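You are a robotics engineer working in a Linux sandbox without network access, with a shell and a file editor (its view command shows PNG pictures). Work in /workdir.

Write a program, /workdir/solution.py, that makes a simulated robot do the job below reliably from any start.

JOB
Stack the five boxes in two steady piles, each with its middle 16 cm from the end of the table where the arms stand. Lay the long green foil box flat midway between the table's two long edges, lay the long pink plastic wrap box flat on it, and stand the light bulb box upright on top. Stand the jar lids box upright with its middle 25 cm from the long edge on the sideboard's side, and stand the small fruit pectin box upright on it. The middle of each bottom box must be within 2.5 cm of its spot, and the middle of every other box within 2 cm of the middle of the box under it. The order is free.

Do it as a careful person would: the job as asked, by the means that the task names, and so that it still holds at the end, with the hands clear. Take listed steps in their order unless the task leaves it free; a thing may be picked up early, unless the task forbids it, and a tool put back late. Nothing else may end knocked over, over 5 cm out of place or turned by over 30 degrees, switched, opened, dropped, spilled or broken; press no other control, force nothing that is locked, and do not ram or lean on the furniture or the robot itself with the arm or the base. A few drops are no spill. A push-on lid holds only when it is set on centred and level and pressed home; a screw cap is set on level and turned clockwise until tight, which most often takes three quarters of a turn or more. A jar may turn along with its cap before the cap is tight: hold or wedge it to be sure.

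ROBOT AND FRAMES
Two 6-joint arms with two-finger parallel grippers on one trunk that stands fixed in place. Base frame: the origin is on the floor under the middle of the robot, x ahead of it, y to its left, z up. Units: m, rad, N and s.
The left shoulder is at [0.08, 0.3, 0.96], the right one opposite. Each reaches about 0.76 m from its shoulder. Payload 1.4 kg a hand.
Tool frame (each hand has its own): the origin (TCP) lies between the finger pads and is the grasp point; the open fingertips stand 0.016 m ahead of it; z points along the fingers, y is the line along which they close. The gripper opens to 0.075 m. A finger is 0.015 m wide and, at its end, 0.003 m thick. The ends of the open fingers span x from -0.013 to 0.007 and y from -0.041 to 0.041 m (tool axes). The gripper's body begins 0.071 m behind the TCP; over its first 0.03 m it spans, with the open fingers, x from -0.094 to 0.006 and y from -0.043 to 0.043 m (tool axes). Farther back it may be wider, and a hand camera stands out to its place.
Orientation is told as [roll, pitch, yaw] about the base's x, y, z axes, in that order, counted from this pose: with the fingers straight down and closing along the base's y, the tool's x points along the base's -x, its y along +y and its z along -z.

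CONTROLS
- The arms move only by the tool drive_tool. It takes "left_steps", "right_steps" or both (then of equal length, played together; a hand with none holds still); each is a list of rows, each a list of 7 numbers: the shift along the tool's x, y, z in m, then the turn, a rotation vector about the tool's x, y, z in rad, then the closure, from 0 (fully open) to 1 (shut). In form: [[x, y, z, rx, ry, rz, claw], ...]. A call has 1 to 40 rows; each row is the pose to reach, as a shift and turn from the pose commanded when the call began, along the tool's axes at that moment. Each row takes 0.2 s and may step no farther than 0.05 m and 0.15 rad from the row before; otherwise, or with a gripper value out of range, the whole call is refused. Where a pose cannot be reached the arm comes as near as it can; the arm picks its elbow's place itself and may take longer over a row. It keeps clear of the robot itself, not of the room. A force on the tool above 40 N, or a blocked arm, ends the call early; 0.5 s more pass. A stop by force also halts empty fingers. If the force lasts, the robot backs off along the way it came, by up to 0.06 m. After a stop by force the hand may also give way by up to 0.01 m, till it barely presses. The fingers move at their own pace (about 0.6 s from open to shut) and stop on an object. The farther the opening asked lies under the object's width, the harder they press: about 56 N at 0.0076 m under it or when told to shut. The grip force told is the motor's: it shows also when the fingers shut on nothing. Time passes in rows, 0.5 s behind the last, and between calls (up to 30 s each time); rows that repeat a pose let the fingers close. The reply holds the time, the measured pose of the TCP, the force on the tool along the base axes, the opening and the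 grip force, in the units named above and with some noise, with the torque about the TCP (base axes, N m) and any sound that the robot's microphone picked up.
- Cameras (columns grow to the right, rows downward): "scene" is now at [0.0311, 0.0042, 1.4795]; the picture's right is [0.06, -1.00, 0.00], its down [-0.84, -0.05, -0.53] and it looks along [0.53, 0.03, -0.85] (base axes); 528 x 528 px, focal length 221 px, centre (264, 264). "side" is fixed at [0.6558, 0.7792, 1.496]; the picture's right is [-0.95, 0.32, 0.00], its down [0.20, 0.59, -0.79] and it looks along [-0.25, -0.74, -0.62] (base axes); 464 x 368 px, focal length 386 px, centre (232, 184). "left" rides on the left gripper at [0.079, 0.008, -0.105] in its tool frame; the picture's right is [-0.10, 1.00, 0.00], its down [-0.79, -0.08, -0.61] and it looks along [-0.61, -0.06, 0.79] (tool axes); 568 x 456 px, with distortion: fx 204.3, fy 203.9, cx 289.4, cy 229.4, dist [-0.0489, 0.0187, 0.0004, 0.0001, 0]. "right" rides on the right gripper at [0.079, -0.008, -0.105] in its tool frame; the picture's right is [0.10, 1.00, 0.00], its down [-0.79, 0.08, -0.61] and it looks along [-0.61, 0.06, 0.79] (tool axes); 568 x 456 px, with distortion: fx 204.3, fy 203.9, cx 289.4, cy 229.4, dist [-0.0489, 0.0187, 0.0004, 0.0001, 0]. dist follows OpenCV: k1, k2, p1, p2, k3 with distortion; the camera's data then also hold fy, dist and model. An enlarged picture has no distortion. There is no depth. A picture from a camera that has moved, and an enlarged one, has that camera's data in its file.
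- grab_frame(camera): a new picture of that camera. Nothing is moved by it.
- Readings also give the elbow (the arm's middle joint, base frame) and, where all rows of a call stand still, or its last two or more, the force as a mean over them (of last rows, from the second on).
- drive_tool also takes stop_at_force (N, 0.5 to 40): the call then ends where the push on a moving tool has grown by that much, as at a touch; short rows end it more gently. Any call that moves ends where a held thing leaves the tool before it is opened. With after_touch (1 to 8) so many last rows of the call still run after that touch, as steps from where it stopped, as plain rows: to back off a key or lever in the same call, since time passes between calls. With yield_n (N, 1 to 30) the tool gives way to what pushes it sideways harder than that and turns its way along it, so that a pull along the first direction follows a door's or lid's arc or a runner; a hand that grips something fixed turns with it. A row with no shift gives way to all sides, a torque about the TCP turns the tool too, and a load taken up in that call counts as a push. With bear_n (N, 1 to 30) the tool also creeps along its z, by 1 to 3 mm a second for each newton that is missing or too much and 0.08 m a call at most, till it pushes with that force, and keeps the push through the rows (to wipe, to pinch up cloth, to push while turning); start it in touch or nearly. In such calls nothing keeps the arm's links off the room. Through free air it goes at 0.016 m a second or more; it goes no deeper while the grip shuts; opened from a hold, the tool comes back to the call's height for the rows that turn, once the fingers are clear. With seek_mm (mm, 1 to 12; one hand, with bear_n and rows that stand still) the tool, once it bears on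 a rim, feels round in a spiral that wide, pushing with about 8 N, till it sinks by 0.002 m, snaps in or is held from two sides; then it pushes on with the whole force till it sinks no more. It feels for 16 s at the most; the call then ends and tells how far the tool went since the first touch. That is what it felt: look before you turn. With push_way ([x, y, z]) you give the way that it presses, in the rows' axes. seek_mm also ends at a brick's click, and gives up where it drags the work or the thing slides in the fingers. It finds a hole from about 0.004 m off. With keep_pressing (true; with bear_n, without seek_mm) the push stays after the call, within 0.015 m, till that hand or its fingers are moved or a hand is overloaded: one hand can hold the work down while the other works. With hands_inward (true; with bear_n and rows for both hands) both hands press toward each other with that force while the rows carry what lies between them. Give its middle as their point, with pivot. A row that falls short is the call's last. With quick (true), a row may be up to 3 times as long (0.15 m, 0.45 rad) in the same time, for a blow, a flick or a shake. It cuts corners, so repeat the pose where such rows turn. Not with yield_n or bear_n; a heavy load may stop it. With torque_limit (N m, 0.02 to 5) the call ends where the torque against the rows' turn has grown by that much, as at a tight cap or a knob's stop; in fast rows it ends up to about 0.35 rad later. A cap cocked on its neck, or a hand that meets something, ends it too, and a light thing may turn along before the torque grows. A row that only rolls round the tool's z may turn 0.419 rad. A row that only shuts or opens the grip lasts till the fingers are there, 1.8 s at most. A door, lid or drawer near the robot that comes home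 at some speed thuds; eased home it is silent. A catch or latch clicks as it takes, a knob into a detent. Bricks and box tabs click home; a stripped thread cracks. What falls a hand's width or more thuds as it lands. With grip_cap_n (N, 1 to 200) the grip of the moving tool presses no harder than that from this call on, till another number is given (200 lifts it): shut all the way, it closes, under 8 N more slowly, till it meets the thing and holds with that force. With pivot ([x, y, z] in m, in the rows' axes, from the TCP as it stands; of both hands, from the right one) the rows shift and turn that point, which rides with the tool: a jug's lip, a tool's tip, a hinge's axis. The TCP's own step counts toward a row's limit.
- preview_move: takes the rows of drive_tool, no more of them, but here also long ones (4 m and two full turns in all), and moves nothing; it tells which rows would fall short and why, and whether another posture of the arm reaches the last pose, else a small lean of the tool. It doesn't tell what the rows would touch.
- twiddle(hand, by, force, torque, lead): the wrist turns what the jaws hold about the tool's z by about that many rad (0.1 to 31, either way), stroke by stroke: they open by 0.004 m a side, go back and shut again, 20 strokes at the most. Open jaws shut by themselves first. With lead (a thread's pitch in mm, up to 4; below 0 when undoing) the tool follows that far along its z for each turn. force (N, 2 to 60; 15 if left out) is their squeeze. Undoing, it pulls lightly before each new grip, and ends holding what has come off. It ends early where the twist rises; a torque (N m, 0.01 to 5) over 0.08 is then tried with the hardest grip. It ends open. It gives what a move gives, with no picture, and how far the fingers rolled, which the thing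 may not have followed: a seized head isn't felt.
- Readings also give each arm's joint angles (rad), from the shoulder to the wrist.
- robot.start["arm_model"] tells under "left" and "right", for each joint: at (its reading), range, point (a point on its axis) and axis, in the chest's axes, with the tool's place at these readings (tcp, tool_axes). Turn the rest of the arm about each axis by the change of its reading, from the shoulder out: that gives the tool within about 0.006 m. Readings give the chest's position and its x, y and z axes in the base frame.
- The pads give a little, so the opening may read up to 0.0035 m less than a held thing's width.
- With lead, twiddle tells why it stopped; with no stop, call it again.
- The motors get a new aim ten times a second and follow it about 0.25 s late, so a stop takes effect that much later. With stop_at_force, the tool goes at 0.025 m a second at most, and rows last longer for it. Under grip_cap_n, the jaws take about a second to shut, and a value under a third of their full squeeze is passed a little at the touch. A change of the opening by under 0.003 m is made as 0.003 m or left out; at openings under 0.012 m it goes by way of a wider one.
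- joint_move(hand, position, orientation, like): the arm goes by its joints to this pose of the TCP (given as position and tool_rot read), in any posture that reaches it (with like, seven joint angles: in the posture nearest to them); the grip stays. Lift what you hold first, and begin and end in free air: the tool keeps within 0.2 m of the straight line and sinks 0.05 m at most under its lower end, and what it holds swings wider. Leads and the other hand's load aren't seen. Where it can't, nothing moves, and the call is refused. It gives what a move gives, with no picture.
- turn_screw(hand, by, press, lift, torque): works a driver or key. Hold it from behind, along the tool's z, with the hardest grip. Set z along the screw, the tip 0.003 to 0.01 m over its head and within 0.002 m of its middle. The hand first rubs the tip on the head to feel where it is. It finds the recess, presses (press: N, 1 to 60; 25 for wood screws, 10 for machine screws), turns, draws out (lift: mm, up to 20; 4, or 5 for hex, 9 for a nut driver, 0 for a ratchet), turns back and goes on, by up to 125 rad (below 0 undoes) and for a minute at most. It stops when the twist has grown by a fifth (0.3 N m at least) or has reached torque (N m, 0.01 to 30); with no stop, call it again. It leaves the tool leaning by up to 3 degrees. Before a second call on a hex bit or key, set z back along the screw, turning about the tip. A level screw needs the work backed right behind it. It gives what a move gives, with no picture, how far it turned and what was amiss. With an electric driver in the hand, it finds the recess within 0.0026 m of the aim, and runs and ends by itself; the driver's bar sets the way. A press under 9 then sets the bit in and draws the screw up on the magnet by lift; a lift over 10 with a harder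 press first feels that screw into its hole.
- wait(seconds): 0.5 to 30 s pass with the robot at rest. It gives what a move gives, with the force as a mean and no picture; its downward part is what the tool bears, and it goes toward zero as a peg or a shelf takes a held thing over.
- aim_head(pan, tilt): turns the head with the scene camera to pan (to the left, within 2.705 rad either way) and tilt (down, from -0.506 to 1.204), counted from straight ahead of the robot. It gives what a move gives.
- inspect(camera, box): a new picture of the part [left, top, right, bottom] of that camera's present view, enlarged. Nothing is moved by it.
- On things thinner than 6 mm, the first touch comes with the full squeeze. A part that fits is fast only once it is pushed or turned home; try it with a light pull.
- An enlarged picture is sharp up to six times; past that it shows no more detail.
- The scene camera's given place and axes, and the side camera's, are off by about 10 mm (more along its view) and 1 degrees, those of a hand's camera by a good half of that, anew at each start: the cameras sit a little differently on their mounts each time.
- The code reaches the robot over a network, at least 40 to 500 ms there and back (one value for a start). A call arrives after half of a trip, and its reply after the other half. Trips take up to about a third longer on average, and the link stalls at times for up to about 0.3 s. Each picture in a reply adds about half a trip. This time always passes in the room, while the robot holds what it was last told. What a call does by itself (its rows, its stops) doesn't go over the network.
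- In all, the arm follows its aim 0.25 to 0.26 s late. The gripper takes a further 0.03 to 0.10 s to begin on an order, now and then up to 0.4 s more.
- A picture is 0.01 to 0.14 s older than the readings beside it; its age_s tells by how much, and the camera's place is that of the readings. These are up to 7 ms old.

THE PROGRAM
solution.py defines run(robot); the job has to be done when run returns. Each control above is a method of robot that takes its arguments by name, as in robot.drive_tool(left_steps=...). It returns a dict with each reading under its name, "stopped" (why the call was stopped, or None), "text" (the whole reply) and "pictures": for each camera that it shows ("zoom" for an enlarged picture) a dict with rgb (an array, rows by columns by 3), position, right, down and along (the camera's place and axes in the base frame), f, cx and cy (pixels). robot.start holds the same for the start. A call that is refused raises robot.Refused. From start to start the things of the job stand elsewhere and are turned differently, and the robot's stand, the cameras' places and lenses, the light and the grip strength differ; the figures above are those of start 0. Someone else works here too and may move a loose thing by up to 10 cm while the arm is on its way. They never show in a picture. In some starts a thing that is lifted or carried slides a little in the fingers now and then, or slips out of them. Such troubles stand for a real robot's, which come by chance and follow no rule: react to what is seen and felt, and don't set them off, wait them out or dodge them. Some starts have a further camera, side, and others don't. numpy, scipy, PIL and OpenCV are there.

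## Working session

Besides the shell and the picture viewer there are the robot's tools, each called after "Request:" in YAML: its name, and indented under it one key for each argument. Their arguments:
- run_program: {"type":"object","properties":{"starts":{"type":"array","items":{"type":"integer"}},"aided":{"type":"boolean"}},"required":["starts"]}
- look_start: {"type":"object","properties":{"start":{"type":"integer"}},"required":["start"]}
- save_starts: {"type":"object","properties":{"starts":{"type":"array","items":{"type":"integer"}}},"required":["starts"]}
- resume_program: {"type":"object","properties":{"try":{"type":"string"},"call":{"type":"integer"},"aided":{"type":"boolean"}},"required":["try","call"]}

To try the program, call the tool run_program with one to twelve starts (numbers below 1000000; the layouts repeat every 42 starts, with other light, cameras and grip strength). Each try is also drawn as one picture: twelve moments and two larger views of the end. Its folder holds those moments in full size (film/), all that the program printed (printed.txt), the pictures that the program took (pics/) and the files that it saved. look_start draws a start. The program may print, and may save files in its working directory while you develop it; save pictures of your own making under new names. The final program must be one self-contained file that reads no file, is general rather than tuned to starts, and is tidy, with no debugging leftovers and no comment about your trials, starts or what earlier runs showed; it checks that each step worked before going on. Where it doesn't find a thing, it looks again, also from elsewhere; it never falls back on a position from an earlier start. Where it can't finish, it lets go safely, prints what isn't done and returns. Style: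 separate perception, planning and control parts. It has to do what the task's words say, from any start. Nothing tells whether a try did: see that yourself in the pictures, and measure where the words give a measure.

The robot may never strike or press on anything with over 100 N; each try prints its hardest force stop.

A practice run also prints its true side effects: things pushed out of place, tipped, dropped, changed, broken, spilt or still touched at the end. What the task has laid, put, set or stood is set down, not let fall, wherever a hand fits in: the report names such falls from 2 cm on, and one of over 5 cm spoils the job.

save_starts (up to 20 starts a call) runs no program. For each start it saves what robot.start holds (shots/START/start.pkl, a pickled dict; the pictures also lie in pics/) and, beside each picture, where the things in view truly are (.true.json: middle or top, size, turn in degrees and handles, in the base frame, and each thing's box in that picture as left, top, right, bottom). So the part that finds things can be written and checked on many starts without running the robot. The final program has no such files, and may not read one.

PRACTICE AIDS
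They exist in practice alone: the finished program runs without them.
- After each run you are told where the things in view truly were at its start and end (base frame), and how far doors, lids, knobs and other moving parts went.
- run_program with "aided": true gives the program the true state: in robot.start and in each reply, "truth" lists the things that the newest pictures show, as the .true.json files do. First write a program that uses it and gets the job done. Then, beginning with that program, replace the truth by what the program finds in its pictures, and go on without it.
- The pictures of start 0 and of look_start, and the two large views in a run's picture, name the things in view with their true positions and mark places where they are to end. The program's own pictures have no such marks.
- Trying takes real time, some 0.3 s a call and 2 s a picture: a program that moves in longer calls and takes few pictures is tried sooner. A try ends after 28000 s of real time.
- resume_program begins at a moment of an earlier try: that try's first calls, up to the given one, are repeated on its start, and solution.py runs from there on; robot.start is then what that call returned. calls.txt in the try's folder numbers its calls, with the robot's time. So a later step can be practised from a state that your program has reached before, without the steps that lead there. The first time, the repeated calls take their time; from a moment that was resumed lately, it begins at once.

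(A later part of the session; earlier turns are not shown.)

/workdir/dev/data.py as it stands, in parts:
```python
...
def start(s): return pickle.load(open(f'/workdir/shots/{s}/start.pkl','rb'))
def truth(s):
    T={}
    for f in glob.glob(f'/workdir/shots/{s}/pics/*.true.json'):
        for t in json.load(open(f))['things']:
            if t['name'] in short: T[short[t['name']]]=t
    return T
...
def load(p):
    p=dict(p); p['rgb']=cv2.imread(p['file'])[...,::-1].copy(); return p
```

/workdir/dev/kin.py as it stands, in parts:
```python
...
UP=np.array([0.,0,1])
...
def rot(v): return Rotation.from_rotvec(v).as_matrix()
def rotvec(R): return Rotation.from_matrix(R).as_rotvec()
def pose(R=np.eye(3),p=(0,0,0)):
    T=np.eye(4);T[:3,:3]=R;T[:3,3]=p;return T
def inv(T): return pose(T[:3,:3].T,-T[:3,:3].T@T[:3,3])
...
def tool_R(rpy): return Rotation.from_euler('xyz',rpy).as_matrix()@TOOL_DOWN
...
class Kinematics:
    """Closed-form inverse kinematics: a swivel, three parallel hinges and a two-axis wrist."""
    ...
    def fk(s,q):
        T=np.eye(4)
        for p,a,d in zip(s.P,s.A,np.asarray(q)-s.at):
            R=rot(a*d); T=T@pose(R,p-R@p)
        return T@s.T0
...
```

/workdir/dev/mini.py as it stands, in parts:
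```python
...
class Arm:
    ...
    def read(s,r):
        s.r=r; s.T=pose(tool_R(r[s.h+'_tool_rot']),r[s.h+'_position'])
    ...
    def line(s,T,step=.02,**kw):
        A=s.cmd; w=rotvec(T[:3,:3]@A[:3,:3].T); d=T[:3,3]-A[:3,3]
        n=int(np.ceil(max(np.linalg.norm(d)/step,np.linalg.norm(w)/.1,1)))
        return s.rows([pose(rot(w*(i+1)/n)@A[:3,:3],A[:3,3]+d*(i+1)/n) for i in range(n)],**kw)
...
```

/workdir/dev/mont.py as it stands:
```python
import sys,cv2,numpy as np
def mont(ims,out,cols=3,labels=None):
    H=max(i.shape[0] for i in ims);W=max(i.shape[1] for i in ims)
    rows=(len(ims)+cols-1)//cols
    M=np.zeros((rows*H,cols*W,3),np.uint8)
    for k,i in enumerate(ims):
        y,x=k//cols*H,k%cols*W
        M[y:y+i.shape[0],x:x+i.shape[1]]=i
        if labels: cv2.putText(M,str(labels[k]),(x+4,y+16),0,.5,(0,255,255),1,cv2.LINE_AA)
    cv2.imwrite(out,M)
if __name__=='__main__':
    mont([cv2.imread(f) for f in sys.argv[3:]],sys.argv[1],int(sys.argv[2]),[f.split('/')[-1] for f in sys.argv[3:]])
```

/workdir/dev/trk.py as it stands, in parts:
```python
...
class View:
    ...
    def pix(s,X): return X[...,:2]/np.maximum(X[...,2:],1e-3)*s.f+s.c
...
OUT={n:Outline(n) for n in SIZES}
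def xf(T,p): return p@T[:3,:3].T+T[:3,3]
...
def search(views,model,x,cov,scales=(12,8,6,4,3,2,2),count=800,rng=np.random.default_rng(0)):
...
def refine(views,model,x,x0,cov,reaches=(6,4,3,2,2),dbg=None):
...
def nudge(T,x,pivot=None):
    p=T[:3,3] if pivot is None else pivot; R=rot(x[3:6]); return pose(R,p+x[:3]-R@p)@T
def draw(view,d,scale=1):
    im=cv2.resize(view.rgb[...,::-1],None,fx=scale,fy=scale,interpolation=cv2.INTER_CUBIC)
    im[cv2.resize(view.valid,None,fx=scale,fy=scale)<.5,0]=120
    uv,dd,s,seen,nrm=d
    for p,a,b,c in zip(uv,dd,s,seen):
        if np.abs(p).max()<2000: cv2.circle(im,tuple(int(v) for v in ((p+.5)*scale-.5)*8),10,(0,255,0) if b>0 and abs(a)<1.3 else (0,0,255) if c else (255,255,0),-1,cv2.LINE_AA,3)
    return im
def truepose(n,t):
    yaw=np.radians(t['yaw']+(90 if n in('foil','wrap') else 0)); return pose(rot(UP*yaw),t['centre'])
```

Request:
run_program:
  starts: [13,3,20,21,23,26,29,33,34,38]
  aided: true

```text
start 13: the program ran to its end; ended at 181 s after 71 calls; force stops 0; side effects: none; picture: runs/008_start13/film.png
truly, at the start (base frame, m): box of aluminum foil middle [0.527, 0.049, 0.785], turned 90.0 degrees; box of plastic wrap middle [0.57, 0.119, 0.785], turned 90.0 degrees; box of light bulbs middle [0.447, 0.399, 0.817], turned 90.0 degrees; box of jar lids middle [0.515, -0.258, 0.805], turned 90.0 degrees; box of fruit pectin middle [0.349, -0.167, 0.81], turned 180.0 degrees; woven placemat middle [0.769, -0.25, 0.762], its own corners [[0.984, -0.408, 0.763], [0.987, -0.107, 0.763], [0.564, -0.099, 0.762], [0.561, -0.399, 0.763]], 100% lying open; woven placemat middle [0.769, 0.35, 0.762], its own corners [[0.984, 0.192, 0.762], [0.987, 0.492, 0.762], [0.564, 0.501, 0.762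], [0.561, 0.201, 0.764]], 100% lying open
truly, at the end (base frame, m): box of aluminum foil middle [0.527, 0.049, 0.785], turned 90.0 degrees; box of plastic wrap middle [0.57, 0.119, 0.785], turned 90.0 degrees; box of light bulbs middle [0.447, 0.399, 0.817], turned 90.0 degrees; box of jar lids middle [0.515, -0.258, 0.805], turned 90.0 degrees; box of fruit pectin middle [0.349, -0.167, 0.81], turned 180.0 degrees
[dev] real 180s cpu 1s calls 71

start 3: the program ran to its end; ended at 251 s after 78 calls; force stops 0; side effects: none; picture: runs/008_start3/film.png
truly, at the start (base frame, m): box of aluminum foil middle [0.615, -0.102, 0.788], turned 88.0 degrees; box of plastic wrap middle [0.516, 0.111, 0.785], turned 90.0 degrees; box of light bulbs middle [0.452, 0.333, 0.817], turned 90.0 degrees; box of jar lids middle [0.526, -0.264, 0.805], turned 90.0 degrees; box of fruit pectin middle [0.393, -0.14, 0.81], turned 180.0 degrees
truly, at the end (base frame, m): box of aluminum foil middle [0.615, -0.102, 0.788], turned 88.0 degrees; box of plastic wrap middle [0.516, 0.111, 0.785], turned 90.0 degrees; box of light bulbs middle [0.452, 0.333, 0.817], turned 90.0 degrees; box of jar lids middle [0.526, -0.264, 0.805], turned 90.0 degrees; box of fruit pectin middle [0.393, -0.14, 0.81], turned 180.0 degrees
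[dev] real 235s cpu 1s calls 78

start 20: the program ran to its end; ended at 208 s after 76 calls; force stops 0; side effects: none; picture: runs/008_start20/film.png
truly, at the start (base frame, m): box of aluminum foil middle [0.586, 0.001, 0.785], turned 90.0 degrees; box of plastic wrap middle [0.589, 0.124, 0.785], turned 90.0 degrees; box of light bulbs middle [0.491, 0.474, 0.817], turned 90.0 degrees; box of jar lids middle [0.558, -0.273, 0.805], turned 90.0 degrees; box of fruit pectin middle [0.385, -0.266, 0.81], turned 180.0 degrees
truly, at the end (base frame, m): box of aluminum foil middle [0.586, 0.001, 0.785], turned 90.0 degrees; box of plastic wrap middle [0.589, 0.124, 0.785], turned 90.0 degrees; box of light bulbs middle [0.491, 0.474, 0.817], turned 90.0 degrees; box of jar lids middle [0.558, -0.273, 0.805], turned 90.0 degrees; box of fruit pectin middle [0.385, -0.266, 0.81], turned 180.0 degrees
[dev] real 208s cpu 1s calls 76

start 21: the program ran to its end; ended at 241 s after 77 calls; force stops 0; side effects: none; picture: runs/008_start21/film.png
truly, at the start (base frame, m): box of aluminum foil middle [0.642, -0.116, 0.788], turned 91.0 degrees; dining table top [1.25, 0.1, 0.76], turned 90.0 degrees; box of plastic wrap middle [0.582, 0.16, 0.785], turned 90.0 degrees; box of light bulbs middle [0.617, 0.365, 0.817], turned 90.0 degrees; box of jar lids middle [0.58, -0.311, 0.805], turned 90.0 degrees; box of fruit pectin middle [0.493, -0.242, 0.81], turned 180.0 degrees
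truly, at the end (base frame, m): box of aluminum foil middle [0.642, -0.116, 0.788], turned 91.0 degrees; dining table top [1.25, 0.1, 0.76], turned 90.0 degrees; box of plastic wrap middle [0.582, 0.16, 0.785], turned 90.0 degrees; box of light bulbs middle [0.617, 0.365, 0.817], turned 90.0 degrees; box of jar lids middle [0.58, -0.311, 0.805], turned 90.0 degrees; box of fruit pectin middle [0.493, -0.242, 0.81], turned 180.0 degrees
[dev] real 239s cpu 1s calls 77

start 23: the program ran to its end; ended at 192 s after 71 calls; force stops 0; side effects: none; picture: runs/008_start23/film.png
truly, at the start (base frame, m): box of aluminum foil middle [0.506, -0.034, 0.787], turned 94.0 degrees; dining table top [1.15, 0.1, 0.76], turned 90.0 degrees; box of plastic wrap middle [0.573, 0.189, 0.785], turned 90.0 degrees; box of light bulbs middle [0.457, 0.441, 0.817], turned 90.0 degrees; box of jar lids middle [0.496, -0.213, 0.805], turned 90.0 degrees; box of fruit pectin middle [0.33, -0.265, 0.81], turned 180.0 degrees; woven placemat middle [0.769, -0.2, 0.762], its own corners [[0.984, -0.358, 0.763], [0.987, -0.057, 0.763], [0.565, -0.049, 0.762], [0.561, -0.349, 0.763]], 100% lying open; woven placemat middle [0.769, 0.4, 0.762], its own corners [[0.984, 0.242, 0.762], [0.987, 0.542, 0.762], [0.564, 0.551, 0.762], [0.561, 0.251, 0.764]], 100% lying open
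truly, at the end (base frame, m): box of aluminum foil middle [0.506, -0.034, 0.787], turned 94.0 degrees; box of plastic wrap middle [0.573, 0.189, 0.785], turned 90.0 degrees; box of light bulbs middle [0.457, 0.441, 0.817], turned 90.0 degrees; box of jar lids middle [0.496, -0.213, 0.805], turned 90.0 degrees; box of fruit pectin middle [0.33, -0.265, 0.81], turned 180.0 degrees
[dev] real 184s cpu 1s calls 71

start 26: the program ran to its end; ended at 212 s after 73 calls; force stops 0; side effects: none; picture: runs/008_start26/film.png
truly, at the start (base frame, m): box of aluminum foil middle [0.652, -0.098, 0.788], turned 94.0 degrees; box of plastic wrap middle [0.581, 0.049, 0.785], turned 90.0 degrees; box of light bulbs middle [0.609, 0.371, 0.817], turned 90.0 degrees; box of jar lids middle [0.524, -0.308, 0.805], turned 90.0 degrees; box of fruit pectin middle [0.442, -0.245, 0.81], turned 180.0 degrees
truly, at the end (base frame, m): box of aluminum foil middle [0.652, -0.098, 0.788], turned 94.0 degrees; box of plastic wrap middle [0.581, 0.049, 0.785], turned 90.0 degrees; box of light bulbs middle [0.609, 0.371, 0.817], turned 90.0 degrees; box of jar lids middle [0.524, -0.308, 0.805], turned 90.0 degrees; box of fruit pectin middle [0.442, -0.245, 0.81], turned 180.0 degrees
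[dev] real 195s cpu 1s calls 73

start 29: the program ran to its end; ended at 251 s after 79 calls; force stops 0; side effects: none; picture: runs/008_start29/film.png
truly, at the start (base frame, m): box of aluminum foil middle [0.654, -0.098, 0.788], turned 94.0 degrees; dining table top [1.25, 0.05, 0.76], turned 90.0 degrees; box of plastic wrap middle [0.554, 0.112, 0.785], turned 90.0 degrees; box of light bulbs middle [0.505, 0.415, 0.817], turned 90.0 degrees; box of jar lids middle [0.579, -0.376, 0.805], turned 90.0 degrees; box of fruit pectin middle [0.439, -0.295, 0.81], turned -180.0 degrees
truly, at the end (base frame, m): box of aluminum foil middle [0.654, -0.098, 0.788], turned 94.0 degrees; dining table top [1.25, 0.05, 0.76], turned 90.0 degrees; box of plastic wrap middle [0.554, 0.112, 0.785], turned 90.0 degrees; box of light bulbs middle [0.505, 0.415, 0.817], turned 90.0 degrees; box of jar lids middle [0.579, -0.376, 0.805], turned 90.0 degrees; box of fruit pectin middle [0.439, -0.295, 0.81], turned -180.0 degrees
[dev] real 238s cpu 1s calls 79

start 33: the program ran to its end; ended at 231 s after 76 calls; force stops 0; side effects: none; picture: runs/008_start33/film.png
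truly, at the start (base frame, m): box of aluminum foil middle [0.447, -0.092, 0.787], turned 91.0 degrees; box of plastic wrap middle [0.442, 0.043, 0.785], turned 90.0 degrees; box of light bulbs middle [0.495, 0.428, 0.817], turned 90.0 degrees; box of jar lids middle [0.376, -0.242, 0.805], turned 90.0 degrees; box of fruit pectin middle [0.336, -0.347, 0.81], turned -180.0 degrees
truly, at the end (base frame, m): box of aluminum foil middle [0.447, -0.092, 0.787], turned 91.0 degrees; box of plastic wrap middle [0.442, 0.043, 0.785], turned 90.0 degrees; box of light bulbs middle [0.495, 0.428, 0.817], turned 90.0 degrees; box of jar lids middle [0.376, -0.242, 0.805], turned 90.0 degrees; box of fruit pectin middle [0.336, -0.347, 0.81], turned -180.0 degrees
[dev] real 210s cpu 1s calls 76

start 34: the program ran to its end; ended at 220 s after 75 calls; force stops 0; side effects: none; picture: runs/008_start34/film.png
truly, at the start (base frame, m): box of aluminum foil middle [0.642, -0.018, 0.785], turned 95.0 degrees; box of plastic wrap middle [0.515, 0.114, 0.785], turned 90.0 degrees; box of light bulbs middle [0.584, 0.394, 0.817], turned 90.0 degrees; box of jar lids middle [0.562, -0.282, 0.805], turned 90.0 degrees; box of fruit pectin middle [0.444, -0.097, 0.81], turned 180.0 degrees
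truly, at the end (base frame, m): box of aluminum foil middle [0.642, -0.018, 0.785], turned 95.0 degrees; box of plastic wrap middle [0.515, 0.114, 0.785], turned 90.0 degrees; box of light bulbs middle [0.584, 0.394, 0.817], turned 90.0 degrees; box of jar lids middle [0.562, -0.282, 0.805], turned 90.0 degrees; box of fruit pectin middle [0.444, -0.097, 0.81], turned 180.0 degrees
[dev] real 214s cpu 1s calls 75

start 38: the program ran to its end; ended at 224 s after 74 calls; force stops 0; side effects: none; picture: runs/008_start38/film.png
truly, at the start (base frame, m): box of aluminum foil middle [0.631, -0.038, 0.787], turned 86.0 degrees; box of plastic wrap middle [0.654, 0.178, 0.785], turned 90.0 degrees; box of light bulbs middle [0.441, 0.441, 0.817], turned 90.0 degrees; box of jar lids middle [0.435, -0.25, 0.805], turned 90.0 degrees; box of fruit pectin middle [0.389, -0.088, 0.81], turned -180.0 degrees; woven placemat middle [0.817, -0.199, 0.762], its own corners [[1.034, -0.352, 0.763], [1.03, -0.052, 0.763], [0.612, -0.05, 0.762], [0.611, -0.35, 0.763]], 100% lying open
truly, at the end (base frame, m): box of aluminum foil middle [0.631, -0.038, 0.787], turned 86.0 degrees; box of plastic wrap middle [0.654, 0.178, 0.785], turned 90.0 degrees; box of light bulbs middle [0.441, 0.441, 0.817], turned 90.0 degrees; box of jar lids middle [0.435, -0.25, 0.805], turned 90.0 degrees; box of fruit pectin middle [0.389, -0.088, 0.81], turned -180.0 degrees
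[dev] real 227s cpu 1s calls 74
```

```bash
cd /workdir/dev; cat > t2.py <<'E'
from trk import *; from data import *; from mont import mont
import sys,time
np.set_printoptions(precision=1,suppress=True,linewidth=200)
cv2.setNumThreads(1)
def gmask(view):
    m=np.ones(view.rgb.shape[:2],np.float32)
    cv2.fillPoly(m,[np.array([[222,200],[245,200],[255,310],[350,300],[340,195],[365,195],[490,320],[430,455],[160,455],[120,320]])],0)
    m[view.rgb.sum(2)==0]=0
    return cv2.erode(m,np.ones((5,5)))
for s in map(int,sys.argv[1:]):
    res=[]; L=log(f'008_start{s}'); T={n:truepose(n,t) for n,t in truth(s).items() if n!='table'}; ims=[]; zs=[]; prev={'left':[],'right':[]}
    for i,(n,kw,r) in enumerate(L):
        if 't' in r: last=r
        if n=='inspect' and kw['camera']=='scene':
            zs.append(View(load(r['pictures']['zoom'])))
            if len(zs)==4:
                C=zs[0].T; model=lambda x,k=4:[{m:inv(nudge(C,x))@U for m,U in T.items()}]*k
                cov=np.diag([.012]*3+[.02]*3)**2; x,sc=search(zs[:1],model,np.zeros(6),cov,(6,4,3,2,2)); dbg={}
                x,cv,rep=refine(zs,model,x,0*x,cov,dbg=dbg); print(s,'scene',x[:3]@C[:3,:3]*1000,np.degrees(x[3:]))
                res.append((s,'scene',None,nudge(C,x),dict(T),[rr['pictures']['zoom'] for nn,kk,rr in L if nn=='inspect' and kk['camera']=='scene'],(x,cv,rep)))
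        if n=='grab_frame' and kw['camera']!='scene':
            h=kw['camera']; v=View(load(r['pictures'][h])); v.valid=gmask(v); tcp=np.array(last[h+'_position'])
            model=lambda x:[{m:inv(nudge(v.T,x,tcp))@U for m,U in T.items()}]
            cov=np.diag([.018]*3+[.08]*3)**2; best=None; t0=time.time()
            for k in range(3):
                x,sc=search([v],model,np.zeros(6),cov,count=600); dbg={}
                x,cv,rep=refine([v],model,x,0*x,cov,dbg=dbg); q=sum(a[1] for a in rep.values())
                if best is None or q>best[0]: best=q,x,cv,rep,dbg
            q,x,cv,rep,dbg=best; Rt=tool_R(last[h+'_tool_rot'])
            if s in(13,): print(s,i,h[0],np.array(last[h+'_joint angles'])[[0,1,3,4,5,6]],'d',x[:3]*1000,'w',np.degrees(x[3:]),'w_tool',np.degrees(x[3:]@Rt),q,sum(a[0] for a in rep.values()))
            ims.append(draw(v,dbg[v])); res.append((s,h,last,nudge(v.T,x,tcp),dict(T),[r['pictures'][h]],(x,cv,rep)))
    mont(ims,f'../v/u{s}.png',4)
    pickle.dump(res,open(f'../v/fitb{s}.pkl','wb'))
E
export OMP_NUM_THREADS=1 OPENBLAS_NUM_THREADS=1; (python3 t2.py 13 20 21 23 26 > o1 & python3 t2.py 3 29 33 34 38 > o2; wait); cat o1 o2
```

```text
13 scene [ -9.1   6.5 -12.4] [-0.6 -0.4  0.7]
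13 14 l [0.7 0.2 1.7 1.2 1.9 0.8] d [-0.  -2.7 -1.3] w [ 1.9  0.5 -1.6] w_tool [-1.5  0.1  2.1] 413 491
13 16 l [ 0.4 -0.4  2.2  0.7  1.  -0.3] d [-6.8  0.  -2. ] w [ 1.4 -1.1 -0.4] w_tool [-0.9  0.8  1.4] 358 404
13 18 l [-0.2  0.1  1.7  1.2  1.5  0.4] d [ 0.3 -8.6  2.3] w [ 0.7  0.5 -1.8] w_tool [-0.7  0.3  1.9] 298 334
13 20 l [-0.7 -0.2  2.   1.2  0.8  0.5] d [ 5.1 -6.   3.6] w [ 0.6  0.4 -1.2] w_tool [-0.8  0.5  1.1] 302 331
13 22 l [-0.3  0.7  0.8  1.2  1.  -1. ] d [-6.9 -0.3  0.7] w [ 0.7 -0.4 -0.7] w_tool [-0.1  0.1  1.1] 352 425
13 24 l [-0.4  0.6  1.   1.   0.7 -0.8] d [-5.6 -5.9 -1.5] w [ 0.5 -0.6 -0.6] w_tool [-0.  -0.1  1. ] 288 346
13 26 l [0.4 0.6 1.  1.3 1.5 0.3] d [-2.3 -4.3  0.3] w [ 1.8  0.1 -1.3] w_tool [-1.3  0.5  1.7] 313 425
13 28 l [0.1 0.2 1.4 1.1 1.5 0.3] d [-2.3 -7.8  0.3] w [ 1.7  0.5 -1.4] w_tool [-1.1  0.5  1.9] 346 373
13 30 l [ 0.5  0.2  1.6  1.   1.4 -0.1] d [-4.4 -3.   0.3] w [ 1.9 -0.2 -1.3] w_tool [-1.2  1.1  1.7] 225 292
13 32 l [-0.4  0.1  1.8  1.1  1.  -0.6] d [-5.3 -7.8  1.3] w [ 0.6 -0.5 -1. ] w_tool [-0.1  0.1  1.3] 500 558
13 34 l [ 0.7  0.1  1.6  1.1  1.5 -0.4] d [-5.2  2.8 -0.7] w [ 1.2 -0.6 -1.4] w_tool [-0.6  0.8  1.7] 385 463
13 36 l [ 0.2  0.3  1.5  1.2  1.  -0.8] d [-6.6 -1.   3.3] w [ 0.8 -0.6 -1.3] w_tool [-0.2  0.8  1.4] 329 361
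13 38 l [-0.4 -0.3  2.2  0.4  1.2 -0.5] d [ -4.4 -10.   -5.3] w [ 1.   0.2 -0.8] w_tool [0.  0.3 1.3] 299 353
13 40 l [ 1.  -0.1  2.2  0.1  1.9  1.1] d [ 1.3 -0.3 -3.1] w [ 3.2 -0.3 -0.4] w_tool [-2.   0.   2.6] 239 347
13 44 r [-0.5 -0.1  1.7  1.4  1.3 -0.2] d [-7.7  7.3 -3.6] w [-0.5  3.8  3.9] w_tool [ 1.   4.3 -3.3] 222 375
13 46 r [ 0.4 -0.6  2.2  0.7  1.1 -0.4] d [  6.9 -10.5 -18.6] w [-5.   0.6  1.4] w_tool [ 0.2  4.5 -2.7] 300 438
13 48 r [ 0.5  0.4  1.1  1.2  1.1 -0.7] d [  4.2 -13.3 -13.8] w [-4.5 -0.3  2.4] w_tool [-0.4  4.3 -2.6] 214 338
13 50 r [-0.7 -0.3  2.2  1.1  0.9 -0.4] d [-4.4 12.  -8.1] w [-0.7  2.6  3.1] w_tool [ 0.2  3.7 -1.7] 365 549
13 52 r [ 0.7 -0.   1.7  1.4  1.4 -0.9] d [ 10.  -16.8  -2.9] w [-3.8  0.9  4.2] w_tool [-1.6  4.1 -3.7] 171 289
13 54 r [ 0.4  0.3  1.5  1.1  0.6 -0.4] d [  2.5  -5.5 -11.8] w [-3.3 -0.8  2.2] w_tool [ 1.2  3.6 -1.2] 242 347
13 56 r [1.1 0.1 1.9 0.4 1.8 0.1] d [ 12.3 -20.8 -13.3] w [-8.1 -1.2  2.2] w_tool [ 2.6  4.8 -6.5] 212 293
13 58 r [ 0.2 -0.3  2.1  0.8  0.9 -0.8] d [  4.2  -6.6 -16. ] w [-4.   0.6  2.2] w_tool [-1.   3.9 -2.1] 300 450
13 60 r [ 0.2  0.4  1.4  0.9  1.5 -0.3] d [-1.9 -8.4 -8. ] w [-4.4  3.7  3.5] w_tool [ 0.4  5.  -4.5] 236 341
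13 62 r [-0.2  0.   1.9  1.2  0.8  0.5] d [-3.7  6.3 -4.6] w [-2.1  1.5  3.6] w_tool [ 3.4  1.9 -2. ] 343 443
13 64 r [-0.4 -0.5  2.1  1.   0.9 -0.7] d [ -1.7   3.4 -14.3] w [-2.2  2.7  2.2] w_tool [-0.8  3.6 -1.8] 374 559
13 66 r [ 0.1 -0.5  2.1  0.8  1.6 -0.8] d [  0.9  -9.7 -11.9] w [-4.4  3.6  2.3] w_tool [-2.1  3.8 -4.3] 177 305
13 68 r [ 0.3 -0.2  2.1  0.4  1.2 -0.5] d [  5.8  -9.5 -17.4] w [-5.5  1.1  1.4] w_tool [-0.3  4.7 -3.3] 146 267
13 70 r [0.2 0.6 1.1 1.3 1.5 0.3] d [-5.8 -4.4 -1.5] w [-3.1  3.3  4.5] w_tool [ 3.2  3.5 -4.3] 175 274
20 scene [18.7  5.  -8.5] [ 0.5 -0.2 -1. ]
21 scene [  4.8   1.3 -13.9] [ 0.2  0.2 -0.4]
23 scene [ 4.  -3.9 -6.2] [-0.1 -0.2  0.2]
26 scene [ 1.7 -4.5 11.7] [-0.8  0.7  0.7]
3 scene [-4.6 -3.8  4.6] [-0.4  1.1 -0.6]
29 scene [-0.1 11.6 -9. ] [-0.2  0.2 -1.1]
33 scene [ -1.3 -13.2  -2. ] [-0.4 -0.7  0.5]
34 scene [ 3.6 -9.3 -8.2] [ 0.5 -0.3 -0.7]
38 scene [  0.7   4.2 -19.6] [-0.5 -0.7 -0.3]
```

```bash
cd /workdir/dev; cat > t3.py <<'E'
from trk import *; from data import *
from scipy.optimize import least_squares
np.set_printoptions(precision=1,suppress=True,linewidth=220)
def frames(k,q):
    T=np.eye(4);P=[];A=[]
    for p,a,d in zip(k.P,k.A,q-k.at):
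        P.append(T[:3,:3]@p+T[:3,3]);A.append(T[:3,:3]@a); R=rot(a*d); T=T@pose(R,p-R@p)
    return np.array(P),np.array(A),T@k.T0
def torque(k,q):
    P,A,T=frames(k,q); com=[(P[1]+P[2])/2,(P[2]+P[3])/2,P[3]*.3+.7*xf(T,k.wrist_in_tool),xf(T,np.array([-.044,0,-.1]))]; m=[1.3,1.,.8,.7]; first=[1,2,3,5]
    return np.array([sum(mm*9.8*np.cross(c-P[j],-UP)@A[j] for c,mm,f in zip(com,m,first) if f>=j) for j in range(6)])
allx={}
for s in (13,3,20,21,23,26,29,33,34,38):
    res=pickle.load(open(f'../v/fitb{s}.pkl','rb')); d=start(s)
    for h in('left','right'):
        k=Kinematics(d['arm_model'][h],pose(np.array(d['chest axes']).T,d['chest position']))
        obs=[]
        for r in res:
            if r[1]!=h: continue
            q=np.array(r[2][h+'_joint angles'])[k.real]; p=r[5][0]; u,_,vt=np.linalg.svd(np.array([p['right'],p['down'],p['along']]).T)
            Tr=pose(tool_R(r[2][h+'_tool_rot']),r[2][h+'_position']); M=inv(Tr)@pose(u@vt,p['position'])
            x,cv,rep=r[6]; good=sum(a[1] for a in rep.values())/max(1,sum(a[0] for a in rep.values()))
            if good<.5: continue
            obs.append((q,M,r[3]@inv(M),np.linalg.cholesky(np.linalg.inv(cv*4+np.diag([.001]*3+[.002]*3)**2)).T,torque(k,q)))
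        for name,mask in (('off',[1]*6+[0]*6+[0]*6+[0]*6),('off+mount',[1]*6+[1]*6+[0]*6+[0]*6),('off+mount+sag',[1]*6+[1]*6+[1]*6+[0]*6),('off+mount+sag+base',[1]*24)):
            sd=np.array([.05]*6+[.006]*3+[.02]*3+[0,.003,.004,.02,.02,.02]+[.005]*3+[.01]*3)*mask
            def errs(z):
                x=z*sd; out=[]
                for q,M,T,W,tau in obs:
                    Tp=nudge(np.eye(4),x[18:24],k.base)@k.fk(q+x[:6]+x[12:18]*tau)@nudge(np.eye(4),x[6:12],M[:3,3])
                    out.append(np.r_[T[:3,3]-Tp[:3,3],rotvec(T[:3,:3]@Tp[:3,:3].T)])
                return np.array(out)
            f=lambda z:np.r_[np.concatenate([o[3]@e for o,e in zip(obs,errs(z))]),z]
            z=least_squares(f,np.zeros(24),loss='soft_l1',f_scale=2).x; x=z*sd; e=errs(z); med=np.median(np.abs(e),0)*1.48
            allx.setdefault(name,[]).append(np.r_[med[:3]*1000,np.degrees(med[3:])])
            if name=='off+mount+sag': print(s,h[0],len(obs),'off',np.degrees(x[:6]),'mount',x[6:9]*1000,np.degrees(x[9:12]),'sag',x[13:18]*1000,'res',med[:3]*1000,np.degrees(med[3:]))
np.set_printoptions(precision=2)
for n,v in allx.items(): print(n,np.mean(v,0))
E
python3 t3.py
```

```text
13 l 14 off [-0.2  0.6 -1.   0.9  0.2 -1.2] mount [ 1.3 -6.8  1.3] [-0.6 -0.3  0.7] sag [ -0.7   1.6  10.7 -21.1  -0.1] res [1.1 2.7 1.7] [0.3 0.2 0.2]
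13 r 14 off [-0.1  4.7 -4.9  4.2  1.6 -3.7] mount [9.5 0.5 3.3] [ 0.4  0.3 -0.7] sag [-3.   2.4  6.2  8.2  0.1] res [4.5 5.4 4.6] [0.3 0.5 0.3]
3 l 14 off [-0.1  0.2 -1.6  1.4  0.6 -0.2] mount [-6.4 -4.5  3.9] [-0.5 -0.   0.3] sag [ 0.3  3.5  3.4  9.3 -0.1] res [1.  0.7 1. ] [0.3 0.1 0.1]
3 r 14 off [-0.8  0.4 -0.3  1.2 -1.6 -3.2] mount [  3.6  -3.8 -10.8] [ 0.   0.3 -0.2] sag [ 0.  -1.4 19.3 -4.5  0. ] res [1.8 1.7 1.9] [0.3 0.3 0.2]
20 l 14 off [ 0.4 -0.1 -0.9  0.5  1.3 -0.2] mount [-6.2 -5.1  6.3] [-0.5  0.5  0.4] sag [ 0.2  1.2  3.7  2.5 -0. ] res [1.  1.5 1.1] [0.2 0.2 0.1]
20 r 14 off [ 0.3  0.6 -1.9  1.3  1.1  0. ] mount [-1.9  3.2  6.8] [ 0.7  0.5 -0.3] sag [-0.5  3.9  5.9 11.3 -0. ] res [1.3 2.6 0.9] [0.3 0.2 0.2]
21 l 14 off [ 0.  -0.3 -0.9  0.4  0.3 -1.7] mount [-2.6 -1.  -1.4] [-0.5 -0.1  0.4] sag [ 0.5  1.5  2.4 -6.1 -0. ] res [1.7 2.2 1.6] [0.2 0.2 0.3]
21 r 14 off [ 1.2 -2.5  1.7 -2.7  2.4  0.9] mount [  4.2  -2.7 -10.6] [ 0.1 -0.1  0.4] sag [ 2.4 -0.7 -0.   9.7 -0.1] res [3.3 3.5 2.8] [0.4 0.6 0.3]
23 l 14 off [-0.7  0.3 -1.2  1.2 -0.5  1.2] mount [ 1.6  0.6 -7.4] [ 0.3  0.  -0.2] sag [ 0.   2.  13.3  6.4  0. ] res [0.9 1.8 1.5] [0.2 0.2 0.3]
23 r 11 off [-0.7  3.3 -3.1  4.8 -0.8  0.1] mount [-2.3 -2.5  5.1] [-0.3 -0.1  0.2] sag [-2.4  0.7 11.2 -8.8  0. ] res [3.4 5.1 2.7] [0.6 0.3 0.2]
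26 l 14 off [-0.6 -0.9 -0.4 -0.2 -1.8  1.5] mount [ 7.  -1.3 -7.3] [-0.3  0.8 -0.1] sag [ 1.5  1.6 -4.  -0.4 -0.1] res [1.6 2.6 2. ] [0.4 0.3 0.1]
26 r 13 off [-1.3  1.8 -3.4  3.8 -2.2 -0.5] mount [-5.5 -4.5 14.2] [0.2 0.3 0.3] sag [ -1.2   3.2  -4.9 -28.   -0. ] res [2.  1.2 1.9] [0.3 0.4 0.2]
29 l 14 off [-0.1 -0.2 -0.3 -0.1 -0.6  1.4] mount [ 5.4 -4.4 -5. ] [-0.7  0.2  0.1] sag [ 0.6  0.8  1.3 -3.1 -0. ] res [1.4 2.2 1.9] [0.4 0.5 0.3]
29 r 14 off [ 0.1 -1.6  1.5 -1.8 -0.4 -1.1] mount [ 2.8  3.9 -2.8] [ 0.3 -0.  -0.5] sag [ 1.1 -1.   4.1 12.8 -0. ] res [2.1 3.3 1.7] [0.4 0.3 0.3]
33 l 14 off [-0.3  0.3 -0.3  0.5  0.2 -1.1] mount [ 6.4  2.8 -0.2] [-0.  -0.5 -0.1] sag [ 0.3  0.2  5.8 -5.5 -0. ] res [1.9 1.8 2.5] [0.5 0.4 0.2]
33 r 14 off [-1.1  0.8 -2.3  1.4 -2.  -1. ] mount [-6.5 -3.6  6.9] [ 0.1 -0.3  0.1] sag [-0.2  4.2  5.3  0.5 -0. ] res [2.  2.2 1.9] [0.3 0.3 0.1]
34 l 14 off [-0.1 -0.1 -0.6  0.5 -0.2 -0.7] mount [-0.4  3.9 -0.9] [ 0.4 -0.4 -0.2] sag [ 0.4  1.4  6.9 13.9  0. ] res [0.9 0.9 0.8] [0.2 0.2 0.2]
34 r 14 off [ 0.5 -0.5 -0.1 -0.4  0.6 -2.7] mount [-10.   -0.9  -3.2] [ 0.2  0.4 -0.3] sag [ 1.  -0.6  9.5  9.7  0. ] res [2.3 2.1 0.7] [0.2 0.2 0.2]
38 l 14 off [-1.3  1.  -1.2  2.5 -1.9 -1.5] mount [-3.4  2.9  6.2] [ 0.3 -0.4  0. ] sag [-0.3  1.3 14.3 15.7  0.1] res [1.4 1.8 3.3] [0.3 0.3 0.2]
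38 r 14 off [ 2.  -3.1  3.8 -5.2  2.2 -0.9] mount [ 2.8  3.4 -6.7] [ 0.4 -0.  -0.6] sag [ 1.9 -3.5 -5.4 29.4 -0. ] res [5.1 8.1 5. ] [0.7 0.9 0.5]
off [5.73 6.   3.56 0.49 0.49 0.37]
off+mount [2.56 2.62 2.5  0.36 0.29 0.2 ]
off+mount+sag [2.04 2.66 2.07 0.34 0.33 0.21]
off+mount+sag+base [0.85 1.1  0.91 0.16 0.17 0.18]
```

```bash
cd /workdir/dev; python3 - <<'E'
s=open('t3.py').read()
s=s.replace("(('off',[1]*6+[0]*6+[0]*6+[0]*6),('off+mount',[1]*6+[1]*6+[0]*6+[0]*6),('off+mount+sag',[1]*6+[1]*6+[1]*6+[0]*6),('off+mount+sag+base',[1]*24))","(('off+mount+bt',[1]*12+[0]*6+[1]*3+[0]*3),('off+mount+sag+bt',[1]*21+[0]*3),('all',[1]*24))")
s=s.replace("[.005]*3+[.01]*3","[.02]*3+[.02]*3").replace("name=='off+mount+sag'","name=='off+mount+sag+bt'").replace("'res',","'base',x[18:21]*1000,'res',")
open('t3b.py','w').write(s)
E
python3 t3b.py
```

```text
13 l 14 off [-0.1 -1.   1.1  0.7  0.1 -1.2] mount [ 3.3 -7.4 -2. ] [-0.6 -0.5  0.7] sag [ 0.7 -0.3  7.7 -3.5 -0.1] base [ 8.2 -2.1 -0.6] res [0.8 1.5 1.1] [0.4 0.2 0.2]
13 r 14 off [ 0.2 -0.5  1.1  3.4  1.8 -3.9] mount [ 6.5 -0.5  0.2] [ 0.3 -0.  -0.5] sag [ 0.8 -0.3 10.3  9.1  0.1] base [19.5  4.8  2.4] res [1.4 0.8 1. ] [0.3 0.3 0.2]
3 l 14 off [ 0.1 -0.4 -0.5  1.3  0.6 -0.1] mount [-5.4 -4.7  1.3] [-0.6 -0.   0.3] sag [ 0.8  1.9  2.7 11.4 -0.1] base [ 4.6 -0.6 -1.3] res [1.  1.  1.3] [0.3 0.2 0.1]
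3 r 14 off [-0.5 -0.5  1.1  0.8 -1.6 -3. ] mount [  4.4  -3.  -13. ] [ 0.1  0.2 -0.2] sag [ 0.7 -1.8 16.7  1.6  0. ] base [ 6.3 -0.7  1.5] res [1.3 0.8 0.9] [0.2 0.3 0.2]
20 l 14 off [ 0.2 -0.1 -0.4  0.1  1.2 -0.4] mount [-6.4 -4.3  6.4] [-0.4  0.5  0.3] sag [ 0.2  1.1  4.1  3.6 -0. ] base [-0.9 -1.9  1.8] res [1.2 1.3 1.2] [0.2 0.3 0.1]
20 r 14 off [ 0.4 -0.4  0.7  0.9  1.1  0.1] mount [0.3 2.7 5.1] [ 0.7  0.4 -0.2] sag [ 0.3 -0.5  7.8 12.7 -0. ] base [6.7 1.6 1.5] res [0.8 1.1 0.6] [0.1 0.1 0.1]
21 l 14 off [-0.2  0.   0.4 -1.2  0.3 -2. ] mount [-0.4  0.2  0.8] [-0.4 -0.2  0.3] sag [ 0.4  1.7  4.   3.3 -0. ] base [-1.7 -2.6 10.1] res [1.  1.7 0.9] [0.2 0.3 0.3]
21 r 14 off [ 0.7 -0.8  0.  -3.   2.4  0.5] mount [ 3.1 -3.7 -4.5] [ 0.  -0.   0.3] sag [ 1.3  0.3  8.6  3.4 -0. ] base [-12.3   0.6   4.1] res [1.5 1.3 2.6] [0.3 0.4 0.1]
23 l 14 off [-0.6 -0.2 -0.1  0.8 -0.5  1.2] mount [ 2.6  1.1 -8.6] [ 0.4 -0.1 -0.3] sag [ 0.6  1.4 12.   9.4  0. ] base [ 3.3 -1.7  1.9] res [1.1 1.5 0.9] [0.2 0.2 0.3]
23 r 11 off [-0.4 -0.5  1.4  3.9 -1.1  0.3] mount [ 2.5 -0.9 -3.4] [-0.1 -0.2  0.1] sag [ 0.5 -0.   2.9  0.2 -0. ] base [22.6 -1.   0.5] res [0.9 1.  1.5] [0.2 0.3 0.2]
26 l 14 off [-0.6 -0.4 -0.7 -0.7 -1.8  1.5] mount [ 6.4 -1.2 -5. ] [-0.3  0.8 -0.1] sag [ 1.1  2.7 -4.2  1.7 -0.1] base [-3.   1.8  3. ] res [1.5 1.2 2. ] [0.4 0.3 0.1]
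26 r 13 off [-0.7  0.1  0.7  1.8 -2.3 -0. ] mount [-5.3 -4.7  6.5] [0.3 0.3 0.3] sag [  0.5   1.3  -3.9 -12.2  -0. ] base [12.4 -1.7  4.3] res [1.1 0.9 1.7] [0.1 0.2 0.2]
29 l 14 off [-0.1 -0.1 -0.8  0.2 -0.6  1.3] mount [ 4.6 -4.4 -4.7] [-0.7  0.3  0.1] sag [ 0.5  0.4  2.  -8.3 -0. ] base [-1.6  0.4 -2.6] res [1.4 1.7 2.2] [0.4 0.4 0.4]
29 r 14 off [-0.4 -0.4  0.5 -2.6 -0.6 -1.5] mount [1.5 3.  0.9] [ 0.2 -0.  -0.5] sag [ 0.5  1.4  4.5  7.3 -0. ] base [-8.   2.1  5.7] res [0.6 1.3 1.5] [0.3 0.1 0.2]
33 l 14 off [-0.1 -0.5  1.   0.   0.3 -1. ] mount [ 9.4  3.8 -1.7] [ 0.1 -0.7 -0.1] sag [ 1.  -0.3  5.2  3.  -0. ] base [ 5.5 -3.   3.8] res [1.  1.3 2.1] [0.5 0.4 0.1]
33 r 14 off [-0.7 -0.2  0.2  1.  -2.1 -0.7] mount [-5.1 -2.1  5.5] [ 0.2 -0.3  0. ] sag [ 0.7  0.   7.1 13.8  0. ] base [ 6.9 -1.6  2.1] res [2.3 0.5 1.7] [0.3 0.6 0.1]
34 l 14 off [-0.1 -1.   1.3 -0.1 -0.1 -0.7] mount [ 1.1  4.8 -1.9] [ 0.5 -0.5 -0.2] sag [ 1.2 -0.6  9.9 16.4  0. ] base [ 3.8 -3.   2.6] res [0.8 1.4 0.2] [0.1 0.1 0.2]
34 r 14 off [ 0.2 -0.7  0.1 -0.3  0.6 -3. ] mount [-9.6 -1.9 -3.7] [ 0.1  0.4 -0.3] sag [ 1.1 -0.   4.3 15.9  0. ] base [-0.3  3.8  0.7] res [0.9 1.2 0.9] [0.1 0.1 0.1]
38 l 14 off [-0.7 -0.8  0.5  2.4 -2.1 -0.8] mount [ 0.  -1.3  1.2] [-0.1 -0.4  0.3] sag [ 1.2  1.9  8.3 19.6  0.1] base [14.9  1.7  1.2] res [1.7 1.5 2.3] [0.2 0.4 0.3]
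38 r 14 off [ 0.4 -0.2 -1.5 -4.2  2.  -2.5] mount [-0.6  1.4  1.3] [ 0.   0.1 -0.5] sag [ 1.3 -0.3  7.9 13.9 -0. ] base [-23.6   6.7  -0.8] res [1.  1.7 0.8] [0.4 0.2 0.2]
off+mount+bt [1.26 1.23 1.44 0.3  0.31 0.18]
off+mount+sag+bt [1.16 1.23 1.37 0.26 0.27 0.18]
all [0.89 1.07 0.97 0.15 0.17 0.18]
```

```bash
cd /workdir/dev; cat > t4.py <<'E'
from trk import *; from data import *; from mont import mont
ims=[];lab=[]
for run in ['007_start1','007_start5','007_start7','007_start9','008_start13','008_start20','008_start38','008_start26']:
    for n,kw,r in log(run):
        if n=='inspect' and kw['camera']!='scene':
            ims.append(cv2.resize(load(r['pictures']['zoom'])['rgb'][...,::-1],None,fx=.75,fy=.75,interpolation=cv2.INTER_AREA)); lab.append(run+kw['camera'])
mont(ims,'../v/a.png',4,lab)
E
python3 t4.py
cat > t5.py <<'E'
from trk import *; from data import *
import sys
rng=np.random.default_rng(0); rows=[]
def render(v,C,T):
    H,W=v.rgb.shape[:2]; u,w=np.meshgrid(np.arange(0,W,3),np.arange(0,H,3)); u,w=u.ravel(),w.ravel()
    def lab(du,dw):
        d=np.stack([(u+du-v.c[0])/v.f,(w+dw-v.c[1])/v.f,np.ones(len(u))],1)@C[:3,:3].T; o=C[:3,3]
        t=(.76-o[2])/d[:,2]; X=o+d*t[:,None]; L=np.where(t>0,0,-1); depth=np.full(len(u),9.)
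        tx,ty=TAB; on=(t>0)&(X[:,0]>tx+.01)&(X[:,0]<tx+.7)&(np.abs(X[:,1]-ty)<.47)
        mat=on&(X[:,0]>tx+.35)&(X[:,0]<tx+.58)&(np.abs(np.abs(X[:,1]-ty)-.3)<.12); wood=on&((X[:,0]<tx+.24)|(np.abs(X[:,1]-ty)<.12))&(np.hypot(X[:,0]-tx-.16,X[:,1]-ty+.23)>.06)
        L=np.where(mat,1,np.where(wood,2,np.where(on,3,0)))
        for n,U in T.items():
            h=OUT[n].half; oo=xf(inv(U),o); dd=d@U[:3,:3]; a,b=(-h-oo)/dd,(h-oo)/dd; lo=np.minimum(a,b); near,far=lo.max(1),np.maximum(a,b).min(1); hit=(near<far)&(near>0)&(near<depth); ax=lo.argmax(1); p=oo+dd*near[:,None]
            if n in('foil','wrap'): l=(10 if n=='foil' else 20)+np.where(ax==2,np.where((np.abs(p[:,1])>.016)|(np.abs(p[:,0])>.14),0,2),1)
            else: l=np.where(ax==2,30,np.where(p[:,2]>h[2]*.6,32+['bulbs','lids','pectin'].index(n),31))
            L=np.where(hit,l,L); depth=np.where(hit,near,depth)
        return L
    L=lab(0,0)
    for du,dw in((2,2),(-2,2),(2,-2),(-2,-2)): L=np.where(lab(du,dw)==L,L,-1)
    return L,u,w
for s in (13,3,20,21,23,26,29,33,34,38):
    TAB={13:(.3,.05),3:(.35,.1),20:(.35,.1),21:(.4,.1),23:(.3,.1),26:(.4,.05),29:(.4,.05),33:(.3,.05),34:(.4,.1),38:(.35,.15)}[s]
    for k,r in enumerate(pickle.load(open(f'../v/fitb{s}.pkl','rb'))):
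        rep=r[6][2]
        if sum(a[1] for a in rep.values())<.55*sum(a[0] for a in rep.values()): continue
        for p in r[5]:
            v=View(load(p)); L,u,w=render(v,r[3],r[4]); img=cv2.GaussianBlur(v.rgb.astype(np.float32),(0,0),.7)
            if r[1]!='scene':
                m=np.ones(v.rgb.shape[:2],np.uint8); cv2.fillPoly(m,[np.array([[215,180],[375,180],[520,320],[450,455],[140,455],[90,320]])],0); m[v.rgb.sum(2)==0]=0; m=cv2.erode(m,np.ones((5,5)))
                L=np.where(m[w,u]>0,L,-1); L[(w>360)&(w<440)&(np.abs(u-290)<40)]=40
            for c in np.unique(L):
                if c<0: continue
                i=np.flatnonzero(L==c); i=rng.choice(i,min(len(i),60),replace=False)
                rows+=[(s,['scene','left','right'].index(r[1]),k,c,*img[w[j],u[j]]) for j in i]
np.save('../v/pix.npy',np.array(rows))
E
python3 t5.py; cat > t6.py <<'E'
import numpy as np,cv2
from mont import mont
P=np.load('../v/pix.npy'); c=np.log(P[:,4:]+6); rg,bg,g=c[:,0]-c[:,1],c[:,2]-c[:,1],c[:,1]
col={0:(90,90,90),1:(0,200,255),2:(30,60,160),10:(0,255,0),11:(0,140,0),20:(255,0,255),21:(160,0,160),30:(255,255,255),31:(255,200,100),40:(255,0,0)}
ims=[]
for cam in (P[:,1]==0,P[:,1]>0):
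  for X,Y,xr,yr in((rg,bg,(-.3,1.1),(-1.3,.5)),(rg,g,(-.3,1.1),(2.5,5.7)),(bg,g,(-1.3,.5),(2.5,5.7))):
    im=np.zeros((560,640,3),np.uint8); i=np.flatnonzero(cam&np.isin(P[:,3],list(col))); i=np.random.permutation(i)[:60000]
    fx=lambda x:((x-xr[0])/(xr[1]-xr[0])*640).astype(int); fy=lambda y:(560-(y-yr[0])/(yr[1]-yr[0])*560).astype(int)
    for t in np.arange(-1.2,6,.2):
        x,y=int(fx(np.array(t))),int(fy(np.array(t)))
        cv2.line(im,(x,0),(x,560),(40,40,40)); cv2.line(im,(0,y),(640,y),(40,40,40)); cv2.putText(im,f'{t:.1f}',(x,552),0,.4,(255,255,255)); cv2.putText(im,f'{t:.1f}',(0,y),0,.4,(255,255,255))
    im[np.clip(fy(Y[i]),0,559),np.clip(fx(X[i]),0,639)]=[col[k] for k in P[i,3]]; ims.append(im)
mont(ims,'../v/b.png',3)
E
python3 t6.py
```

```text
(no output)
```

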